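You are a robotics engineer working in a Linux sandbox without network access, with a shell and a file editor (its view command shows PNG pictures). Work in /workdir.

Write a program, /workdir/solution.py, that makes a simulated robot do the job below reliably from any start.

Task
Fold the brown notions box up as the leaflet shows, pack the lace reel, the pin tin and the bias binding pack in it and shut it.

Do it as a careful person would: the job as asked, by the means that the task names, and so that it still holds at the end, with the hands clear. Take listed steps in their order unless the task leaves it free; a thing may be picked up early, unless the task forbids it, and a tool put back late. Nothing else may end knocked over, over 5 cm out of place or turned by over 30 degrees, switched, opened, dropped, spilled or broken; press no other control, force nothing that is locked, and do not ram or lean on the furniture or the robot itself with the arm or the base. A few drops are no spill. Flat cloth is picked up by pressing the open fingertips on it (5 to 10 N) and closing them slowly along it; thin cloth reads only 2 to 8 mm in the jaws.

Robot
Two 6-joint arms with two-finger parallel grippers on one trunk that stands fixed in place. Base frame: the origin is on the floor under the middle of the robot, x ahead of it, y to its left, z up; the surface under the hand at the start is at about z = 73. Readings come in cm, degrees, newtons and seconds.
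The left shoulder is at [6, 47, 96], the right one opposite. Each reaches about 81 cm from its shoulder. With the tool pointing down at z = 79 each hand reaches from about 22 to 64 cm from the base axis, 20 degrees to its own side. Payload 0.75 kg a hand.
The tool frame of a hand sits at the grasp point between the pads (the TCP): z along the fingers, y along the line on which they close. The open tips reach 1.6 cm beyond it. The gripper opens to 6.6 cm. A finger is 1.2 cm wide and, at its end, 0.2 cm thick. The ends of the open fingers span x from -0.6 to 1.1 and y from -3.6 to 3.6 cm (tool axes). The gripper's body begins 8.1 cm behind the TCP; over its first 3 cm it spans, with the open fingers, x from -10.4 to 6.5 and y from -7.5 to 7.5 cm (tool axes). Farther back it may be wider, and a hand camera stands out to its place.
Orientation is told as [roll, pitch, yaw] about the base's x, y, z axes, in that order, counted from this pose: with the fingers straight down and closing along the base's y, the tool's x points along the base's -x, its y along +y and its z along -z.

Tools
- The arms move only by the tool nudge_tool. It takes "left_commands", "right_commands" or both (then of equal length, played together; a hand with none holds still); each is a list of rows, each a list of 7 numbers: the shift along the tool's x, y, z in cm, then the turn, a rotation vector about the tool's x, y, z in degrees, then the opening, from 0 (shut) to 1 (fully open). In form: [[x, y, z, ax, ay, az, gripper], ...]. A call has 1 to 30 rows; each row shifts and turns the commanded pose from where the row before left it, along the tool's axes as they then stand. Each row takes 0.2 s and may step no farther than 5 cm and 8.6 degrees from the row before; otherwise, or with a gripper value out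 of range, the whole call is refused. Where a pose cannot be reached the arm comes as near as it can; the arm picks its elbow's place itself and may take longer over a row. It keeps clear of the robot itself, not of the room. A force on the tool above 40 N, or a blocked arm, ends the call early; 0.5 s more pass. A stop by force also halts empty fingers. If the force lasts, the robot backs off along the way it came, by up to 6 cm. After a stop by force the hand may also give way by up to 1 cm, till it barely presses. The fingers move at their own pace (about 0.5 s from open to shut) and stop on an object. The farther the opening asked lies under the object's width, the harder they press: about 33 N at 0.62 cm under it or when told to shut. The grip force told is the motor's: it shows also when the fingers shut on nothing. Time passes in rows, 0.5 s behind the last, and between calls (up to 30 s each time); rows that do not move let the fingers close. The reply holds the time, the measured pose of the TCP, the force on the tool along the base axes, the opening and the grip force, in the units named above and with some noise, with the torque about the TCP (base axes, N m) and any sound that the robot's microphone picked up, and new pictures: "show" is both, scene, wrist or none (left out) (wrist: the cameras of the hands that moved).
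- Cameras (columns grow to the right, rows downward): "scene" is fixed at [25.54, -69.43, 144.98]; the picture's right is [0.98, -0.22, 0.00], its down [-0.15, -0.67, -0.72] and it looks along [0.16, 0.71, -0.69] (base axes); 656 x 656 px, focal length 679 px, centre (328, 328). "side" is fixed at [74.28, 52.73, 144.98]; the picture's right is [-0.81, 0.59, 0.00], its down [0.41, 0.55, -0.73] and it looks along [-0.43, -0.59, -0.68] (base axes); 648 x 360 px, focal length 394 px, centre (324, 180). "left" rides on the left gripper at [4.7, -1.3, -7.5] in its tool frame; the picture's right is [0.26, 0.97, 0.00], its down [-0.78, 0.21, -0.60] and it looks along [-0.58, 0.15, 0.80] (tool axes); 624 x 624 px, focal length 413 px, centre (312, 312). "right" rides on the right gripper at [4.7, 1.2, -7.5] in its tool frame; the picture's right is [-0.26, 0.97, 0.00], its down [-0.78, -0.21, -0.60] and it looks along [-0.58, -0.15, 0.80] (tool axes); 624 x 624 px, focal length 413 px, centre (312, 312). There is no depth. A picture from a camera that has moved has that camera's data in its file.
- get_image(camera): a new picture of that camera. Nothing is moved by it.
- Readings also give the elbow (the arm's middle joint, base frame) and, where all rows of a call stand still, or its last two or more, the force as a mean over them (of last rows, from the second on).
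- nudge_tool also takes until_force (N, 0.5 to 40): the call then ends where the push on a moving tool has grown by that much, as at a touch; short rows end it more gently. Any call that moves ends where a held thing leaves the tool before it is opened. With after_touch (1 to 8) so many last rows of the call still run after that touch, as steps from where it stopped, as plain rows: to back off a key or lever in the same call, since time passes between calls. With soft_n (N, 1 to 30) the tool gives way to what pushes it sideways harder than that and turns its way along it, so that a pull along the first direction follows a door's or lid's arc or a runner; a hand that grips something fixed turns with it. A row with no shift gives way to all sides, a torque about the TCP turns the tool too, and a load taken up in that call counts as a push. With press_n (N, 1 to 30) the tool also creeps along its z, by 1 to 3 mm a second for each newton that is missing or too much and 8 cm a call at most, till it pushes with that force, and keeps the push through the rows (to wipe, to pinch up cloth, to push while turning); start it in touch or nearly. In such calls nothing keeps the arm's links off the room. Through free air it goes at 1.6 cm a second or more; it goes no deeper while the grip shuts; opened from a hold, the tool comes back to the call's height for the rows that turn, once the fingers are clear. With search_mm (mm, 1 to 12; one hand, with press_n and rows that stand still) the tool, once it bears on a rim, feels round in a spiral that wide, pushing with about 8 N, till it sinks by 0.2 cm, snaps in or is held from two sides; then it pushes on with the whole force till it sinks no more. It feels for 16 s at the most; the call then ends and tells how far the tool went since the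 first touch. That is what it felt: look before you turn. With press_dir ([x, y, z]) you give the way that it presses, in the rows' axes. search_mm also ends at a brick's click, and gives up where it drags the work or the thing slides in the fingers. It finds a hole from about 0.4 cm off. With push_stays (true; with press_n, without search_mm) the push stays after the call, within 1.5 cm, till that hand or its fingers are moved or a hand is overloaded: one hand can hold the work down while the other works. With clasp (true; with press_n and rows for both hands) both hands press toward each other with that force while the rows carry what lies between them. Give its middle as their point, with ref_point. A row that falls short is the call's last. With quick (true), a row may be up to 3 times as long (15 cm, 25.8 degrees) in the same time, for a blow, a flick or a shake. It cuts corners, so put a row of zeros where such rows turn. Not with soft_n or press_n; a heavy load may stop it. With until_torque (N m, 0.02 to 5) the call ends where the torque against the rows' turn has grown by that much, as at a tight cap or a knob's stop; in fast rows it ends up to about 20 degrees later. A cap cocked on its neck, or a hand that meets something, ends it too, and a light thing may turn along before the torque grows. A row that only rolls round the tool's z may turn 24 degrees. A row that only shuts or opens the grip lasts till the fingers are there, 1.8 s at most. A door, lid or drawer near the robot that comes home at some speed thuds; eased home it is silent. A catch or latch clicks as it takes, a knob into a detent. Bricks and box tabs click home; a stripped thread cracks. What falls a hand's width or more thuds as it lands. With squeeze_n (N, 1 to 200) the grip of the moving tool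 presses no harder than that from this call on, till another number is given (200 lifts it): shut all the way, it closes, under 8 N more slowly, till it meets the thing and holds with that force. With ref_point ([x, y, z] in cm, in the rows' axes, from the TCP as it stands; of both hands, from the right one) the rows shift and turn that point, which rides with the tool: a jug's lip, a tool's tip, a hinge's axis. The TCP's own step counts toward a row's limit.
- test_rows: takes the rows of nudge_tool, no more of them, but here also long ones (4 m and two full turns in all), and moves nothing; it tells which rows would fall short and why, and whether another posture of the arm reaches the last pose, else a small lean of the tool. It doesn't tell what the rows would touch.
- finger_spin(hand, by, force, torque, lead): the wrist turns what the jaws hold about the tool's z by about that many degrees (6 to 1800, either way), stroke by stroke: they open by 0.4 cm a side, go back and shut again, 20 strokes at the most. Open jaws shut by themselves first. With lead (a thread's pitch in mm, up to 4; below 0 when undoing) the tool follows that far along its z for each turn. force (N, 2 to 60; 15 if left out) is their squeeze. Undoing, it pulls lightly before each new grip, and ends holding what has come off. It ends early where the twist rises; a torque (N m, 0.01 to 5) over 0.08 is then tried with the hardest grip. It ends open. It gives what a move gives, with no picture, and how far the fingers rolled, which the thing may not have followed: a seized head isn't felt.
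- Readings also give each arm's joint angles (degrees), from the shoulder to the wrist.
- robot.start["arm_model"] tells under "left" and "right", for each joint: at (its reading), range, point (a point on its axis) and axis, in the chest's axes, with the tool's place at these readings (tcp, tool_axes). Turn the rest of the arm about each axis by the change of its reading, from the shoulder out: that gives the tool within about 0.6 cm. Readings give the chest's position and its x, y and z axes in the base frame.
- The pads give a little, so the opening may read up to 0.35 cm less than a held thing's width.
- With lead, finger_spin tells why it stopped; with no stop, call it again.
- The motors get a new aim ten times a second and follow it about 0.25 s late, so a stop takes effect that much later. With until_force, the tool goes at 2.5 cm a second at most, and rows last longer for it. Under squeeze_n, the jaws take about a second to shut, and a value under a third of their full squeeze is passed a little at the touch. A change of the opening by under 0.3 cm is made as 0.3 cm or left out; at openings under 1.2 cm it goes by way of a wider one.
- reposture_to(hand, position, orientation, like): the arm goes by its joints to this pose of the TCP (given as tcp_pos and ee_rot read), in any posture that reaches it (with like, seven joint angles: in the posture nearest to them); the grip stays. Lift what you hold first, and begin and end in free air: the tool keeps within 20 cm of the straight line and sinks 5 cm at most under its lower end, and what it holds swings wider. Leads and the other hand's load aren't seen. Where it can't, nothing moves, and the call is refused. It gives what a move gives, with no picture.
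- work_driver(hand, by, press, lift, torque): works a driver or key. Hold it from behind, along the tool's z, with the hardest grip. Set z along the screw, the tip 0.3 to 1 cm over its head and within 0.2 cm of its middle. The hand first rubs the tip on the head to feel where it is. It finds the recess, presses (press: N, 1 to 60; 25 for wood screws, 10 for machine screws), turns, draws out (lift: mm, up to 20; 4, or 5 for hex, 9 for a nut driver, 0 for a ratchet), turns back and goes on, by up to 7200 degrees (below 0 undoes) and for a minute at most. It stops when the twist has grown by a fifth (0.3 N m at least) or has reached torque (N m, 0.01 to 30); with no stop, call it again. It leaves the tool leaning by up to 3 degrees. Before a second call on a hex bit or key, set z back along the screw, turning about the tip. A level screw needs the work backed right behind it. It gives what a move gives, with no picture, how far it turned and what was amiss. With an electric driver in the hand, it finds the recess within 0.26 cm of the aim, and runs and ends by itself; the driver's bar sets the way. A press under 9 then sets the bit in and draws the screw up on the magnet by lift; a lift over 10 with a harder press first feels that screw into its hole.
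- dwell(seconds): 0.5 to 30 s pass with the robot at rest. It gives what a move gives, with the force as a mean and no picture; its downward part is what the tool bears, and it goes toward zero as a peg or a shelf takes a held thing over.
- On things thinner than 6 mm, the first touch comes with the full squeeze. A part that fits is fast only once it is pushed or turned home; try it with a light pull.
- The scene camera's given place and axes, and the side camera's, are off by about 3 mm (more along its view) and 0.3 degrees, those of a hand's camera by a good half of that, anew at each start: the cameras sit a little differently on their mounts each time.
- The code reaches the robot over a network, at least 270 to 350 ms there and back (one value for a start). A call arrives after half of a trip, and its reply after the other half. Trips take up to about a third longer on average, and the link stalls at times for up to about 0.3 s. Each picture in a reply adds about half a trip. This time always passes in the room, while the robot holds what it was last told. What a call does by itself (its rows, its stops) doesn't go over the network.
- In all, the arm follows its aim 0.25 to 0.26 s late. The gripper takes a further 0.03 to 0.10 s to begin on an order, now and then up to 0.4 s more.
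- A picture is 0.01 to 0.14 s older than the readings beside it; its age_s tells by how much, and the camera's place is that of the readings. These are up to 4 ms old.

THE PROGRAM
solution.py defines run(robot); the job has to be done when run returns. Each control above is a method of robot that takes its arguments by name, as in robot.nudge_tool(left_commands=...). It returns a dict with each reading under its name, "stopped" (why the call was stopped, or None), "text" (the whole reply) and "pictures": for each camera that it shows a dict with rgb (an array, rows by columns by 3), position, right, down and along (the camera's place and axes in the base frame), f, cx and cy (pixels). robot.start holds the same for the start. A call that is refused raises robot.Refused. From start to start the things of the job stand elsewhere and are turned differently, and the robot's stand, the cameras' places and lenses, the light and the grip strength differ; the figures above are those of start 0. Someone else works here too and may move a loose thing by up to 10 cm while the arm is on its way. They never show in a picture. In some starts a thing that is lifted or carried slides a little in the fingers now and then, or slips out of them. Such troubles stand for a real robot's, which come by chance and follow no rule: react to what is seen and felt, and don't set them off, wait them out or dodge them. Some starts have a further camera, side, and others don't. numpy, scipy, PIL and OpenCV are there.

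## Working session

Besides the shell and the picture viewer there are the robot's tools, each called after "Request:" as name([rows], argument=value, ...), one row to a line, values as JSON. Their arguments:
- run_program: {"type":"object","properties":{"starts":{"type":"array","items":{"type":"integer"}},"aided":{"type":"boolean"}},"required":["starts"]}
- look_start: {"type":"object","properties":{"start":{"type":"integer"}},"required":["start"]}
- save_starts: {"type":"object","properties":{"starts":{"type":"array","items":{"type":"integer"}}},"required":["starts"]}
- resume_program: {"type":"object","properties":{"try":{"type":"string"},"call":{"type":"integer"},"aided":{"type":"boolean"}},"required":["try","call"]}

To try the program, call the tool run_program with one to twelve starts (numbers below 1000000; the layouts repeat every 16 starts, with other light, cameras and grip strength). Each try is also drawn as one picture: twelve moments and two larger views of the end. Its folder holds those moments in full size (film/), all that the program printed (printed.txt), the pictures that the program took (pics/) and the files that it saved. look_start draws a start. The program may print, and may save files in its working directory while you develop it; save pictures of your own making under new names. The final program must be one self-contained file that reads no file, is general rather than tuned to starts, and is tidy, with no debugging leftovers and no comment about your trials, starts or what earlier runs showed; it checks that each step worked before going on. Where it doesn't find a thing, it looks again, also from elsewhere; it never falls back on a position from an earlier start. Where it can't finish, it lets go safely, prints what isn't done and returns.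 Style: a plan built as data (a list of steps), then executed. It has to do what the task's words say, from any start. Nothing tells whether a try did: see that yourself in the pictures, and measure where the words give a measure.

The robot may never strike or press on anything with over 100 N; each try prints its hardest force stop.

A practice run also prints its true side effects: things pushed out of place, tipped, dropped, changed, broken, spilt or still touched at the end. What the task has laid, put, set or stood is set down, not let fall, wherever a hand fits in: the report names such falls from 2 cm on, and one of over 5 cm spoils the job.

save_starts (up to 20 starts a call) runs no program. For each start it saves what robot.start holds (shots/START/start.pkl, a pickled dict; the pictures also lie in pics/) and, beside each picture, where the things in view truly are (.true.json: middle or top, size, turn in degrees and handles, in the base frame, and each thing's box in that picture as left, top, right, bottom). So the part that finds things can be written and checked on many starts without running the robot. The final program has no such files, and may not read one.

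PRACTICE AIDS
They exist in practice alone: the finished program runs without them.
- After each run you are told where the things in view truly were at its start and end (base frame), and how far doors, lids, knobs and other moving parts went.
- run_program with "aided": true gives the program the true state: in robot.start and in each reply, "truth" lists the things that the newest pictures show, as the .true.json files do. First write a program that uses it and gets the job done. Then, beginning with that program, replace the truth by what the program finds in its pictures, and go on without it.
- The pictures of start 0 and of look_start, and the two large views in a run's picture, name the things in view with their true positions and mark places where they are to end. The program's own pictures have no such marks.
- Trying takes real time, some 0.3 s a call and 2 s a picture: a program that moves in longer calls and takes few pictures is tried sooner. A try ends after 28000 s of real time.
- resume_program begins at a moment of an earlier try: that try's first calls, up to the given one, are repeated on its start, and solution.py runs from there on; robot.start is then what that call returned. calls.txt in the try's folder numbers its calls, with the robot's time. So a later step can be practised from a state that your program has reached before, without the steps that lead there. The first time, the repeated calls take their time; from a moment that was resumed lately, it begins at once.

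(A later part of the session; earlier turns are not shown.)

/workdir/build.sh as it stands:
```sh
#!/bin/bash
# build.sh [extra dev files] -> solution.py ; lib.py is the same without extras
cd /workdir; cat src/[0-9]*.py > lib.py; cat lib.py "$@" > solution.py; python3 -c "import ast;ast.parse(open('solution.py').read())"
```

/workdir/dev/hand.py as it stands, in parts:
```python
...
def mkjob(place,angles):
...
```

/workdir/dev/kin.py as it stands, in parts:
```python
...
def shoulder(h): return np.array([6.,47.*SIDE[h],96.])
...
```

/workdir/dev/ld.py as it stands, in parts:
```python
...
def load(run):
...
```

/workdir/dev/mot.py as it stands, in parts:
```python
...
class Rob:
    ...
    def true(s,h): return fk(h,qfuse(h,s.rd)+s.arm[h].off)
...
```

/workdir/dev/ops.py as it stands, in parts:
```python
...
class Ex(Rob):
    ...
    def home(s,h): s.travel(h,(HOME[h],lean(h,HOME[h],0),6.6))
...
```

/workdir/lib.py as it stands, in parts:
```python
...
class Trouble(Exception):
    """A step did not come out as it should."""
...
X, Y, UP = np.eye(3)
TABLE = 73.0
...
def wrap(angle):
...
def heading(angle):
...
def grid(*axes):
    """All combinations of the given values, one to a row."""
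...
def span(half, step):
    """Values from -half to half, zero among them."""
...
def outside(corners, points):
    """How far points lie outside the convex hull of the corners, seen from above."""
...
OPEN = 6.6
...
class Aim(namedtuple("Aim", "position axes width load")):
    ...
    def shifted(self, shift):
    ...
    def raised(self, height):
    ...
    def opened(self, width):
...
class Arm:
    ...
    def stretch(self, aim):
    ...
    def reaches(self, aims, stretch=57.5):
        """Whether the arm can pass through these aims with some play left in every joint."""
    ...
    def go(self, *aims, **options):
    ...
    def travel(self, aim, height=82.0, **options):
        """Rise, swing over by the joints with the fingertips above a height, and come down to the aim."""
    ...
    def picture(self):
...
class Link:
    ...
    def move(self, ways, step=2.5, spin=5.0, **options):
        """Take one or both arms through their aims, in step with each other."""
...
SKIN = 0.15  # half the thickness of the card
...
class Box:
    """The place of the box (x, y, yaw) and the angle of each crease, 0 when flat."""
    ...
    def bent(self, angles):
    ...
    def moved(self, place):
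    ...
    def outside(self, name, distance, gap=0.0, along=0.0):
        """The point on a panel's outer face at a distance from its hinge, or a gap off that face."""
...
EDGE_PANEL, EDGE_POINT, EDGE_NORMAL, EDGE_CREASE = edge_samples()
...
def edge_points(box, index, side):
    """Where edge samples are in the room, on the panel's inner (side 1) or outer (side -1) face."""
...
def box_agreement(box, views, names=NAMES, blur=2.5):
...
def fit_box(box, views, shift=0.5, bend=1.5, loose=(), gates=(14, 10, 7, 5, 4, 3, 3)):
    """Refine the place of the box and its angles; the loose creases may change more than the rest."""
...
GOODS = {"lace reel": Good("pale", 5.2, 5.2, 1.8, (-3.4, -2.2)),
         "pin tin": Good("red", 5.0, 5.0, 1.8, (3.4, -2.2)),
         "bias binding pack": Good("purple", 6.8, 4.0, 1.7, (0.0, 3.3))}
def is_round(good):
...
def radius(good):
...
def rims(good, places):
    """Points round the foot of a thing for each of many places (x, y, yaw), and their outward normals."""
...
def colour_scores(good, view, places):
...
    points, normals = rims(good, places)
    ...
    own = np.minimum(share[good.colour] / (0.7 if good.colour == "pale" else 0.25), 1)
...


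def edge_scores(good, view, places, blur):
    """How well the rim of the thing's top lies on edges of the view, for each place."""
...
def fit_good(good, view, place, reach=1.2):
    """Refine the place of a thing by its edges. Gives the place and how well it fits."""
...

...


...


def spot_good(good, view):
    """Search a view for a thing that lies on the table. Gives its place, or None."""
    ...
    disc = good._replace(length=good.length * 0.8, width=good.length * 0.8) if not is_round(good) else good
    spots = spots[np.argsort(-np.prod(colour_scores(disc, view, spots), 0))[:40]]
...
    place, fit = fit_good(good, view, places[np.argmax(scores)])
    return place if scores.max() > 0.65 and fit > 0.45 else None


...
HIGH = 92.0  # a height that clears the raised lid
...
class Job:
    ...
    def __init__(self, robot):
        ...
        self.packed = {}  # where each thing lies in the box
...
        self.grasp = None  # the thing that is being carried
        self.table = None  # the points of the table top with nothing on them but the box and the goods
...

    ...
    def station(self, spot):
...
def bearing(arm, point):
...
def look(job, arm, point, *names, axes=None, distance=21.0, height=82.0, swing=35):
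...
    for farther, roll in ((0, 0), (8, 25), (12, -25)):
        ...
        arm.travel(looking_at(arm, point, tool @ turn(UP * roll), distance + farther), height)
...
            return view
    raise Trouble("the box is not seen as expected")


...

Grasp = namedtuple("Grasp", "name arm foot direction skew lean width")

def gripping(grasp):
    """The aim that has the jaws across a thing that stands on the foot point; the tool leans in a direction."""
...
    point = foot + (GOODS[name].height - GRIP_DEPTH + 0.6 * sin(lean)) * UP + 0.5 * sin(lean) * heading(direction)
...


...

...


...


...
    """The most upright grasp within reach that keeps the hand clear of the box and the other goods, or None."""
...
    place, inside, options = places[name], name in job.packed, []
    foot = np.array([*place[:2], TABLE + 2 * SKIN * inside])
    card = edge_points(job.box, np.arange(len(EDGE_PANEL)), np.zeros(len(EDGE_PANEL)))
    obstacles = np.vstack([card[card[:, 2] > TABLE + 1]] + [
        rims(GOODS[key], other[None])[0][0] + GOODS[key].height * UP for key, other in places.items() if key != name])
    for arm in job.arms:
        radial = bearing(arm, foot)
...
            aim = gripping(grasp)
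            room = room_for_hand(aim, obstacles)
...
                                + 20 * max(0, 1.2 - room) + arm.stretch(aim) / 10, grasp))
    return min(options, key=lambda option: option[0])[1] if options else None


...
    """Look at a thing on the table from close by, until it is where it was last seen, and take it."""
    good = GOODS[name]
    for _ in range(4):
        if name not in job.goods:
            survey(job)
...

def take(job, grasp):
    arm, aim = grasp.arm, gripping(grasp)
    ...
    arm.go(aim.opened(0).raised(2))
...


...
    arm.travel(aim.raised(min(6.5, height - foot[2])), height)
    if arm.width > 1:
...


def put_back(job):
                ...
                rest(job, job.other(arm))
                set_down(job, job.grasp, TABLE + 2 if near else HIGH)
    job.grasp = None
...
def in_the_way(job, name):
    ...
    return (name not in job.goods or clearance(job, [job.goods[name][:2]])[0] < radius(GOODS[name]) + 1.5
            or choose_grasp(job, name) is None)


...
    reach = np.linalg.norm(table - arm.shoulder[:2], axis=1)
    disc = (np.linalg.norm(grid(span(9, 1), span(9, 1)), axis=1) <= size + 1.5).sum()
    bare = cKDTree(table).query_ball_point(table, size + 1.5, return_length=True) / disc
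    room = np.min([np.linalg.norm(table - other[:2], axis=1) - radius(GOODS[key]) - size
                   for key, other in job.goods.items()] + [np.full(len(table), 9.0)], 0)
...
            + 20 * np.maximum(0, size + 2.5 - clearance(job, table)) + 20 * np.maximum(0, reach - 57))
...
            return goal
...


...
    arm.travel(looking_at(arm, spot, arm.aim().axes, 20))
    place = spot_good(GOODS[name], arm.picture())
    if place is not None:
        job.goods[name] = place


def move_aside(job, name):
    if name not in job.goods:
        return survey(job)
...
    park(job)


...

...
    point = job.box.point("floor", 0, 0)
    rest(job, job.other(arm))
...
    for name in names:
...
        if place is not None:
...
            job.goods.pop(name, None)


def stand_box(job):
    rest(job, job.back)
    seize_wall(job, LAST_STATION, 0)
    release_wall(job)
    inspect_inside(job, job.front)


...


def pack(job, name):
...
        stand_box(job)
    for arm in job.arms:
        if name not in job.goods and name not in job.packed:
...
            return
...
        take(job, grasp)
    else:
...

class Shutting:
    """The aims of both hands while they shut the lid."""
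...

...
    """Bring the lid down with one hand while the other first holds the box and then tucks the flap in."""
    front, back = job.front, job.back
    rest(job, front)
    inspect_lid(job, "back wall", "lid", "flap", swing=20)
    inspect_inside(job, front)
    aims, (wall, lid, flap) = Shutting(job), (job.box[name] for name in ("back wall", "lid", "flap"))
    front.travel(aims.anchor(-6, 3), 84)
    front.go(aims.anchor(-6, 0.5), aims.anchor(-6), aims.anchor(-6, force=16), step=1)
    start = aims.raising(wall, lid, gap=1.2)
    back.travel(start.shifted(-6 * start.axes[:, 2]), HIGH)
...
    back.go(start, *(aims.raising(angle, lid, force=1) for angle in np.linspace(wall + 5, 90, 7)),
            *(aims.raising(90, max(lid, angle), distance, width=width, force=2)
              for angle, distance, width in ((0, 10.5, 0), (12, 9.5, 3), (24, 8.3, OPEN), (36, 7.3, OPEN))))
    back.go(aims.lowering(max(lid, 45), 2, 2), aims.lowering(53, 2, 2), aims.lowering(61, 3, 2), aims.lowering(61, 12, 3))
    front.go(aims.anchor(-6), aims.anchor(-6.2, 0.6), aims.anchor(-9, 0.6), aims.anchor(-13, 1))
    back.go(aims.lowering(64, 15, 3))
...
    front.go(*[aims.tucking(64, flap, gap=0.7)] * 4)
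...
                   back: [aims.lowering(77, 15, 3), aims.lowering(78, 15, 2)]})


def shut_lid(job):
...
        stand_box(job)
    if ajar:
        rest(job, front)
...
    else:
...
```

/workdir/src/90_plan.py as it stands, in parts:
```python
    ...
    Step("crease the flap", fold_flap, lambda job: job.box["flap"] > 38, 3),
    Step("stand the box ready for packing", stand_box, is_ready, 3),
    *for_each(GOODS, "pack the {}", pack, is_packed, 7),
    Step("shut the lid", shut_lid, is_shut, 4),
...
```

```bash
cd /workdir; python3 - <<'P'
s=open('src/37_goods.py').read()
s=s.replace('''    """How much each place looks like the thing: its size, its colour, and bare table round it."""''','''    """How far each place has the thing's colour, and how well it stands out from bare table round it."""''')
s=s.replace('''    return (ring.sum(1) / np.maximum(shown.sum(1), 15) - share["table"]) * own - 3 * foreign
''','''    return np.maximum(0, own - 3 * foreign), ring.sum(1) / np.maximum(shown.sum(1), 15) - share["table"]
''')
s=s.replace("np.argsort(-colour_scores(disc, view, spots))","np.argsort(-np.prod(colour_scores(disc, view, spots), 0))")
s=s.replace('''    places = (spots[:, None] + grid([0], [0], [0] if is_round(good) else np.arange(0, 180, 12))).reshape(-1, 3)
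    scores = colour_scores(good, view, places)
''','''    places = turned_about(good, spots)
    scores = np.prod(colour_scores(good, view, places), 0)
''')
s=s.replace('''def spot_good(good, view):''','''def turned_about(good, spots):
    """All the ways in which a thing can lie on these spots."""
    return (spots[:, None] * [1, 1, 0] + grid([0], [0], [0] if is_round(good) else np.arange(0, 180, 12))).reshape(-1, 3)


def spot_packed(good, view, box):
    """Search a view for a thing that lies on the floor of the box. Gives its place, or None."""
    good = good._replace(height=good.height + 2 * SKIN)
    places = turned_about(good, np.array([box.point("floor", u, v) for u, v in grid(span(6.5, 0.4), span(4.9, 0.4))]))
    scores = colour_scores(good, view, places)[0] * edge_scores(good, view, places, 0.25)
    place, fit = fit_good(good, view, places[np.argmax(scores)], 0.5)
    return place if fit * colour_scores(good, view, place[None])[0][0] > 0.55 else None


def spot_good(good, view):''')
open('src/37_goods.py','w').write(s)

s=open('src/60_goods.py').read()
s=s.replace('PACKING_LEAN = 15\n','')
a=s.index('def choose_grasp'); b=s.index('def take(')
s=s[:a]+'''def in_slot(grasp, box):
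    """The same grasp with the thing at its place in the box."""
    good = GOODS[grasp.name]
    direction = wrap(2 * box.place[2]) / 2 - 90 * grasp.arm.side * is_round(good) + grasp.skew
    return grasp._replace(foot=box.point("floor", *good.slot, SKIN), direction=direction)


def feasible(grasp):
    return grasp.arm.reaches([gripping(grasp), gripping(grasp).raised(6)], 58)


def choose_grasp(job, name, packing=True):
    """The most upright grasp within reach that keeps the hand clear of the box and the other goods, or None."""
    good, places, last = GOODS[name], job.goods | job.packed, job.box.moved(job.station(LAST_STATION))
    place, inside, options = places[name], name in job.packed, []
    foot = np.array([*place[:2], TABLE + 2 * SKIN * inside])
    card = edge_points(job.box, np.arange(len(EDGE_PANEL)), np.zeros(len(EDGE_PANEL)))
    obstacles = np.vstack([card[card[:, 2] > TABLE + 1]] + [
        rims(GOODS[key], other[None])[0][0] + GOODS[key].height * UP for key, other in places.items() if key != name])
    for arm in job.arms:
        radial = bearing(arm, foot)
        ways = ([(radial + swing, 0) for swing in range(-90, 91, 10)] if is_round(good)
                else itertools.product((place[2], place[2] + 180), (0,) if packing else (0, -10, 10, -20, 20)))
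        for (direction, skew), lean in itertools.product(ways, range(0, 20 if packing else 50, 5)):
            grasp = Grasp(name, arm, foot, direction + skew, skew, lean, good.width + 0.9 if inside else OPEN)
            aim = gripping(grasp)
            room = room_for_hand(aim, obstacles)
            if room > -0.4 and feasible(grasp) and (not packing or feasible(in_slot(grasp, last))):
                options.append((abs(lean - 10) + 3 * abs(skew) + abs(wrap(direction - radial)) / 30
                                + 20 * max(0, 1.2 - room) + arm.stretch(aim) / 10, grasp))
    return min(options, key=lambda option: option[0])[1] if options else None


def pick_up(job, name, packing):
    """Look at a thing on the table from close by, until it is where it was last seen, and take it."""
    good = GOODS[name]
    for _ in range(4):
        if name not in job.goods:
            survey(job)
        grasp = (choose_grasp(job, name, packing) or choose_grasp(job, name, False)) if name in job.goods else None
        expected = job.goods.pop(name, None)
        if grasp is None:
            raise Trouble(f"the {name} is not found within reach")
        arm = grasp.arm
        rest(job, job.other(arm))
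        arm.travel(looking_at(arm, grasp.foot + good.height * UP, gripping(grasp).axes, 18), HIGH if packing else 82)
        place = spot_good(good, arm.picture())
        if place is not None:
            turned = 0 if is_round(good) else wrap(2 * (place[2] - expected[2])) / 2
            if np.linalg.norm((place - expected)[:2]) < 2 and abs(turned) < 17:
                return take(job, grasp._replace(foot=np.array([*place[:2], TABLE]), direction=grasp.direction + turned))
            job.goods[name] = place
    raise Trouble(f"the {name} does not stay where it was seen")


'''+s[b:]
s=s.replace('"name arm foot direction lean width"','"name arm foot direction skew lean width"').replace("name, _, foot, direction, lean, width = grasp","name, _, foot, direction, _, lean, width = grasp")
s=s.replace('''    check_grasp(job)


def check_grasp(job):
    name, arm = job.grasp[:2]
    if abs(arm.width - GOODS[name].width) > 0.6:
        raise Trouble(f"the {name} is not properly in the hand")
''','''    if abs(arm.width - GOODS[grasp.name].width) > 0.6 + abs(grasp.skew) / 40:
        raise Trouble(f"the {grasp.name} is not properly in the hand")
''')
s=s.replace('''def set_down(job, foot, direction, height):
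    """Carry the thing over, lower it on to this point and let go."""
    name, arm = job.grasp[:2]
    aim = gripping(job.grasp._replace(foot=foot - 0.05 * UP, direction=direction, width=0))
''','''def set_down(job, goal, height):
    """Carry the thing over, lower it to where the goal grasp has it, and let go."""
    name, arm, foot = goal[:3]
    aim = gripping(goal).opened(0)
''').replace("set_down(job, foot, job.grasp.direction, TABLE","set_down(job, job.grasp, TABLE")
s=s.replace("choose_grasp(job, name, [PACKING_LEAN]) is None","choose_grasp(job, name) is None")
a=s.index('def parking_spot')
s=s[:a]+'''def parked(job, grasp):
    """The same grasp with the thing on the nearest bare spot that is clear of the box's way and easy to reach."""
    size, table, arm = radius(GOODS[grasp.name]), job.table, grasp.arm
    reach = np.linalg.norm(table - arm.shoulder[:2], axis=1)
    disc = (np.linalg.norm(grid(span(9, 1), span(9, 1)), axis=1) <= size + 1.5).sum()
    bare = cKDTree(table).query_ball_point(table, size + 1.5, return_length=True) / disc
    room = np.min([np.linalg.norm(table - other[:2], axis=1) - radius(GOODS[key]) - size
                   for key, other in job.goods.items()] + [np.full(len(table), 9.0)], 0)
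    cost = (np.linalg.norm(table - grasp.foot[:2], axis=1) + 300 * (1 - bare) + 20 * np.maximum(0, 3 - room)
            + 20 * np.maximum(0, size + 2.5 - clearance(job, table)) + 20 * np.maximum(0, reach - 57))
    for spot in table[np.argsort(cost)]:
        goal = grasp._replace(foot=np.array([*spot, TABLE]), direction=bearing(arm, spot) + grasp.skew)
        if feasible(goal):
            return goal
    raise Trouble(f"there is no room for the {grasp.name}")


def park(job):
    goal = parked(job, job.grasp)
    name, arm, spot = goal[:3]
    set_down(job, goal, HIGH if job.box["back wall"] > 10 else 79)
    arm.travel(looking_at(arm, spot, arm.aim().axes, 20))
    place = spot_good(GOODS[name], arm.picture())
    if place is not None:
        job.goods[name] = place


def move_aside(job, name):
    if name not in job.goods:
        return survey(job)
    pick_up(job, name, False)
    park(job)
'''
open('src/60_goods.py','w').write(s)

s=open('src/50_job.py').read()
s=s.replace('''        self.grasp = None''','''        self.placed = set()  # the things that were set down in the box, not dropped into it
        self.grasp = None''')
s=s.replace('''    """Look at a point of the box, and from farther off if what is seen there does not fit."""''','''    """Look at a point of the box, and from farther off if what is seen there does not fit. Gives the view."""''')
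s=s.replace('''        if see(job, [arm.picture()], *names, swing=swing):
            return
''','''        view = arm.picture()
        if see(job, [view], *names, swing=swing):
            return view
''')
open('src/50_job.py','w').write(s)

s=open('src/85_shut.py').read()
a=s.index('def inspect_inside'); b=s.index('class Shutting')
s=s[:a]+'''def inspect_inside(job, arm, *names):
    """Look down into the box and note where the named goods lie on its floor."""
    point = job.box.point("floor", 0, 0)
    rest(job, job.other(arm))
    view = look(job, arm, point + 5 * heading(bearing(arm, point)), distance=30, height=HIGH)
    for name in names:
        place = spot_packed(GOODS[name], view, job.box)
        if place is not None:
            job.packed[name] = place
            job.goods.pop(name, None)


def stand_box(job):
    rest(job, job.back)
    seize_wall(job, LAST_STATION, 0)
    release_wall(job)
    inspect_inside(job, job.front)


def is_ready(job):
    return not job.holding and stands_at(job, job.station(LAST_STATION), 1.3)


def pack(job, name):
    """Take a thing from the table, or from where it has fallen in the box, and set it in its place."""
    if not is_ready(job):
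        stand_box(job)
    for arm in job.arms:
        if name not in job.goods and name not in job.packed:
            inspect_inside(job, arm, name)
    if name in job.packed:
        if is_packed(job, name):
            return
        grasp = choose_grasp(job, name)
        rest(job, job.other(grasp.arm))
        grasp.arm.travel(gripping(grasp).raised(7), HIGH)
        del job.packed[name]
        take(job, grasp)
    else:
        pick_up(job, name, True)
    job.placed.discard(name)
    goal = in_slot(job.grasp, job.box)
    if goal.skew or goal.lean > 15 or not feasible(goal):
        return park(job)
    from_behind = (job.grasp.foot - job.box.point("floor", 0, 7)) @ job.box.backward > 0
    set_down(job, goal, job.box.outside("flap", 4)[2] + 3 if from_behind else TABLE + 8)
    job.placed.add(name)
    inspect_inside(job, goal.arm, name, *job.packed)


def is_packed(job, name):
    """Whether a thing was seen in the box, and either lies where it was set or cannot be taken again."""
    if name not in job.packed:
        return False
    off = np.linalg.norm(job.packed[name][:2] - job.box.point("floor", *GOODS[name].slot)[:2])
    return name in job.placed and off < 1.2 or choose_grasp(job, name) is None


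'''+s[b:]
a=s.index('def shut_lid')
s=s[:a]+'''def tuck_flap(job):
    """Bring the lid down with one hand while the other first holds the box and then tucks the flap in."""
    front, back = job.front, job.back
    rest(job, front)
    inspect_lid(job, "back wall", "lid", "flap", swing=20)
    inspect_inside(job, front)
    aims, (wall, lid, flap) = Shutting(job), (job.box[name] for name in ("back wall", "lid", "flap"))
    front.travel(aims.anchor(-6, 3), 84)
    front.go(aims.anchor(-6, 0.5), aims.anchor(-6), aims.anchor(-6, force=16), step=1)
    start = aims.raising(wall, lid, gap=1.2)
    back.travel(start.shifted(-6 * start.axes[:, 2]), HIGH)
    job.box = job.box.bent({"back wall": 42, "lid": 35, "flap": 55})
    back.go(start, *(aims.raising(angle, lid, force=1) for angle in np.linspace(wall + 5, 90, 7)),
            *(aims.raising(90, max(lid, angle), distance, width=width, force=2)
              for angle, distance, width in ((0, 10.5, 0), (12, 9.5, 3), (24, 8.3, OPEN), (36, 7.3, OPEN))))
    back.go(aims.lowering(max(lid, 45), 2, 2), aims.lowering(53, 2, 2), aims.lowering(61, 3, 2), aims.lowering(61, 12, 3))
    front.go(aims.anchor(-6), aims.anchor(-6.2, 0.6), aims.anchor(-9, 0.6), aims.anchor(-13, 1))
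    back.go(aims.lowering(64, 15, 3))
    front.go(aims.anchor(-14, 2.5))
    front.travel(aims.tucking(64, flap, gap=3.5), TABLE + 6)
    front.go(*[aims.tucking(64, flap, gap=0.7)] * 4)
    # each stage: lid, flap and push for the front hand; lid and forward push for the back hand
    stages = [(64, flap + 6, 1.5, 64, 3), (64, 70, 3.5, 64, 4), (64, 85, 5.5, 64, 5), (64, 100, 6.5, 64, 5),
              (65, 108, 6.5, 65, 5), (69, 107, 6.5, 70, 5), (72, 105, 6.5, 76, 5)]
    job.link.move({front: [aims.tucking(*stage[:3]) for stage in stages],
                   back: [aims.lowering(stage[3], 15, stage[4]) for stage in stages]}, step=0.5)
    job.link.move({front: [aims.tucking(72, 105, gap=0.5), aims.tucking(72, 105, gap=5).raised(0.6)],
                   back: [aims.lowering(77, 15, 3), aims.lowering(78, 15, 2)]})


def shut_lid(job):
    """Tuck the flap in, unless it is in already, and press the lid home."""
    front, back, ajar = job.front, job.back, job.box["back wall"] > 75
    if not is_ready(job) and not ajar:
        stand_box(job)
    if ajar:
        rest(job, front)
        back.travel(Shutting(job).lowering(78, gap=3), HIGH)
        back.go(Shutting(job).lowering(78), Shutting(job).lowering(80, 15, 2), step=1)
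    else:
        tuck_flap(job)
    aims = Shutting(job)
    back.go(aims.lowering(85, 15, 1), aims.lowering(92, 15), step=1)
    back.go(aims.lowering(92), aims.lowering(90, gap=2), aims.lowering(90, gap=6))
    rest(job, back)
    inspect_shut(job)


def inspect_shut(job):
    """Look from the front, where a lid that stands ajar or has sprung open shows best."""
    arm, point = job.front, job.box.point("floor", 0, 0, 4)
    arm.travel(looking_at(arm, point, leaning(job.box.place[2] + 90, 25), 30), HIGH)
    view = arm.picture()
    states = [job.box, job.box.bent({"back wall": 88, "lid": 92, "flap": 87})]
    job.box = max(states, key=lambda box: box_agreement(fit_box(box, [view], bend=0), [view]) @ [1, -0.4])
    look(job, arm, point, "back wall", "lid", axes=arm.aim().axes, distance=30, height=HIGH, swing=25)


def is_shut(job):
    return job.box["back wall"] > 80 and job.box["back wall"] + job.box["lid"] > 175
'''
open('src/85_shut.py','w').write(s)
s=open('src/90_plan.py').read()
s=s.replace('''stand_box,
         lambda job: not job.holding and stands_at(job, job.station(LAST_STATION)), 3),''','stand_box, is_ready, 3),').replace("pack, lambda job, name: name in job.packed, 6)","pack, is_packed, 7)")
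open('src/90_plan.py','w').write(s)
P
./build.sh; cat > tmp/a.py <<'E'
from dev.ld import *
import lib
d,L=load('106_5')
for e in L:
    (k,_),=e['pics'].items()
    if k in('left','right') and e['file'].split('/')[-1][:3] in('476','498','513','581','587'):
        v=view(d,e); b=Box(*e['box'])
        for n,g in GOODS.items():
            t0=time.time(); g2=g._replace(height=g.height+.3)
            places = turned_about(g2, np.array([b.point("floor", u, w) for u, w in grid(span(6.5, 0.4), span(4.9, 0.4))]))
            sc = colour_scores(g2, v, places)[0] * edge_scores(g2, v, places, 0.25)
            p,f=fit_good(g2,v,places[np.argmax(sc)],.5)
            print(e['file'][-13:],n[:4],p,round(f,2),colour_scores(g2,v,p[None])[0],e['truth'].get(n,{}).get('centre'),round(time.time()-t0,2))
E
python3 -m tmp.a; cat dev/bench.py | head -30; ls dev
```

```text
/498_left.png lace [33.99 -2.79  0.  ] 1.0 [1.] [33.9, -2.9, 74.2] 0.19
/498_left.png pin  [32.03 -4.83  0.  ] 0.14 [0.] [35.9, -36.1, 73.9] 0.02
/498_left.png bias [32.15 -5.14 26.96] 0.25 [0.] [38.5, 35.0, 73.8] 0.3
513_right.png lace [34.02 -2.77  0.  ] 1.0 [1.] [33.9, -2.9, 74.2] 0.11
513_right.png pin  [40.65 -2.01  0.  ] 1.0 [1.] [40.6, -2.1, 74.2] 0.02
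513_right.png bias [31.69 -5.35 -0.6 ] 0.55 [0.] [38.5, 35.0, 73.8] 0.24
/581_left.png lace [34.02 -2.83  0.  ] 1.0 [1.] [34.0, -3.0, 74.2] 0.11
/581_left.png pin  [40.68 -2.13  0.  ] 1.0 [1.] [40.6, -2.2, 74.2] 0.02
/581_left.png bias [ 37.97   3.14 168.  ] 1.0 [1.] [37.9, 3.0, 74.1] 0.23
587_right.png lace [34.1  -2.82  0.  ] 1.0 [1.] [34.0, -3.0, 74.2] 0.11
587_right.png pin  [40.68 -2.13  0.  ] 1.0 [1.] [40.6, -2.2, 74.2] 0.02
587_right.png bias [ 38.05   2.96 171.  ] 0.99 [1.] [37.9, 3.0, 74.1] 0.23
# python3 dev/bench.py run... : refit each hand picture from a perturbed truth, report errors
import sys; sys.path.insert(0,'dev')
from ld import *
import lib
rng=np.random.default_rng(1); E={}
for run in sys.argv[1:]:
    d,L=load(run); known={}
    for i,e in enumerate(L):
        t=tbox(e); prev=dict(known); known.update(t)
        if not e['box'] or e['tag'].startswith(('find','get','lay')) or list(e['pics'])[0] not in('left','right'): continue
        names=[k for k in t if abs(t[k]-prev.get(k,0))>2.5 and abs(t[k])>10]
        if not names: continue
        v=view(d,e); job=Job(Fake(0)); job.link.fixed_views=lambda:[]
        job.box=Box(e['box'][0],{k:(a+rng.normal()*(8 if k in names else 2) if abs(a)>3 else 0) for k,a in known.items()})
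        ok=see(job,[v],*names); b=job.box; T=e['truth'].get('box')
        dp=(b.place-[*T['centre'][:2],T['yaw']]) if T else np.zeros(3); dp[2]=(dp[2]+90)%180-90
        g,c=box_agreement(b,[v]); err={k:b[k]-t[k] for k in names}
        for k in names: E.setdefault(k.split()[-1],[]).append(err[k])
        if max(map(abs,err.values()))>3.5 or not ok: print(run,e['n'],ok,round(g/c,2),round(c),dp.round(1),{k:(round(b[k]),round(t[k])) for k in names})
for k,x in E.items(): print(k,len(x),'mean %.1f rms %.1f max %.0f'%(np.mean(x),np.sqrt(np.mean(np.square(x))),np.abs(x).max()))
an1.py
an2.py
an3.py
an4.py
back.py
base.py
bench.py
box.py
e1.py
e10.py
e11.py
e12.py
e13.py
e14.py
e15.py
e16.py
e17.py
e18.py
e19.py
e2.py
e20.py
e21.py
e22.py
e23.py
e24.py
e25.py
e26.py
e27.py
e28.py
e29.py
e3.py
e30.py
e31.py
e32.py
e33.py
e34.py
e35.py
e36.py
e37.py
e38.py
e39.py
e4.py
e40.py
e41.py
e42.py
e5.py
e6.py
e7.py
e8.py
e9.py
fit0.py
fitlib.py
h1.py
hand.py
kin.py
ld.py
mot.py
ops.py
ov.py
r1.py
t1.py
t2.py
```

```bash
cd /workdir; python3 - <<'P'
s=open('src/85_shut.py').read()
s=s.replace('''    front, back, ajar = job.front, job.back, job.box["back wall"] > 75
''','''    if job.box["lid"] > 20:
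        rest(job, *job.arms)
        inspect_shut(job)
        if is_shut(job):
            return
    front, back, ajar = job.front, job.back, job.box["back wall"] > 75
''').replace('''    states = [job.box, job.box.bent({"back wall": 88, "lid": 92, "flap": 87})]
''','''    states = [job.box.bent(dict(zip(("back wall", "lid", "flap"), angles)))
              for angles in ((88, 92, 87), (87, 78, 95), (42, 35, 55), (42, 10, 48))]
''')
open('src/85_shut.py','w').write(s)
P
./build.sh; cat > tmp/a.py <<'E'
from dev.hand import *
import json,glob
for st in range(16):
    T={}
    for f in glob.glob(f'shots/{st}/pics/*.true.json'):
        t=json.load(open(f)); t=t.get('things',t) if isinstance(t,dict) else t
        T.update({x['name']:x for x in t})
    b=T['brown notions box']; j=mkjob([*b['centre'][:2],b['yaw']],{})
    j.goods={n:np.array([*T[n]['centre'][:2],T[n]['yaw']]) for n in GOODS if n in T}
    o=[]
    for n in j.goods:
        g,h=choose_grasp(j,n),choose_grasp(j,n,False)
        o.append(f"{n[:4]} {j.goods[n].round(0)} {g and (g.arm.name[0],g.lean)} {h and (h.arm.name[0],h.lean,h.skew)}")
    print(st,*o,sep=' | ')
E
python3 -m tmp.a; ./dev.sh - - -
```

```text
0 | lace [ 40.  28. -58.] ('l', 10) ('l', 10, 0) | pin  [  42.  -36. -175.] ('r', 10) ('r', 10, 0) | bias [  36.   20. -165.] ('l', 10) ('l', 10, 0)
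1 | lace [46. 33. 19.] ('l', 10) ('l', 10, 0) | pin  [ 54. -40. -34.] ('r', 10) ('r', 10, 0) | bias [33. 34. 93.] ('l', 10) ('l', 10, 0)
2 | lace [55. 28. 76.] ('l', 10) ('l', 10, 0) | pin  [ 52. -30. -10.] ('r', 10) ('r', 10, 0) | bias [ 42.  31. 178.] ('l', 10) ('l', 10, 0)
3 | lace [53. 37. 54.] ('l', 10) ('l', 10, 0) | pin  [ 48. -30.  89.] ('r', 10) ('r', 10, 0) | bias [ 32.  40. 142.] ('l', 10) ('l', 10, 0)
4 | lace [ 45.  34. 116.] ('l', 10) ('l', 10, 0) | pin  [ 54. -30.  74.] ('r', 10) ('r', 10, 0) | bias [ 66.  18. 149.] None ('l', 25, 0)
5 | lace [ 71.  23. 151.] None ('l', 35, 0) | pin  [ 36. -30.  60.] ('r', 10) ('r', 10, 0) | bias [ 41.  30. -95.] ('l', 10) ('l', 10, 0)
6 | lace [ 55.  22. -66.] ('l', 10) ('l', 10, 0) | pin  [ 37. -51.  96.] ('r', 10) ('r', 10, 0) | bias [ 44.  16. 170.] ('l', 10) ('l', 10, 0)
7 | lace [  35.   41. -155.] ('l', 10) ('l', 10, 0) | pin  [ 58. -32. -61.] ('r', 10) ('r', 10, 0) | bias [ 51.  34. -93.] ('l', 10) ('l', 10, 0)
8 | lace [34. 35. 25.] ('l', 10) ('l', 10, 0) | pin  [ 49. -34.  13.] ('r', 10) ('r', 10, 0) | bias [ 34.  26. 152.] ('l', 10) ('l', 10, 0)
9 | lace [44. 34. -4.] ('l', 10) ('l', 10, 0) | pin  [ 35. -35.  95.] ('r', 10) ('r', 10, 0) | bias [ 33.  25. -43.] ('l', 10) ('l', 10, 0)
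10 | lace [58. 44. 37.] ('l', 10) ('l', 10, 0) | pin  [  55.  -33. -133.] ('r', 10) ('r', 10, 0) | bias [  39.   44. -132.] ('l', 10) ('l', 10, 0)
11 | lace [  48.   40. -113.] ('l', 10) ('l', 10, 0) | pin  [ 57. -19. -37.] ('r', 10) ('r', 10, 0) | bias [  63.   37. -102.] ('l', 10) ('l', 10, 0)
12 | lace [ 58.  22. 146.] ('l', 10) ('l', 10, 0) | pin  [  42.  -34. -133.] ('r', 10) ('r', 10, 0) | bias [  38.   26. -142.] ('l', 10) ('l', 10, 0)
13 | lace [41. 38.  8.] ('l', 10) ('l', 10, 0) | pin  [ 31. -34. -76.] ('r', 10) ('r', 10, 0) | bias [42. 30. 83.] ('l', 10) ('l', 10, 0)
14 | lace [54. 44.  6.] ('l', 10) ('l', 10, 0) | pin  [ 35. -25.  80.] ('r', 10) ('r', 10, 0) | bias [  45.   34. -154.] ('l', 10) ('l', 10, 0)
15 | lace [ 56.  23. -34.] ('l', 10) ('l', 10, 0) | pin  [ 41. -33. -49.] ('r', 10) ('r', 10, 0) | bias [62. 33. 59.] ('l', 10) ('l', 10, 0)
```

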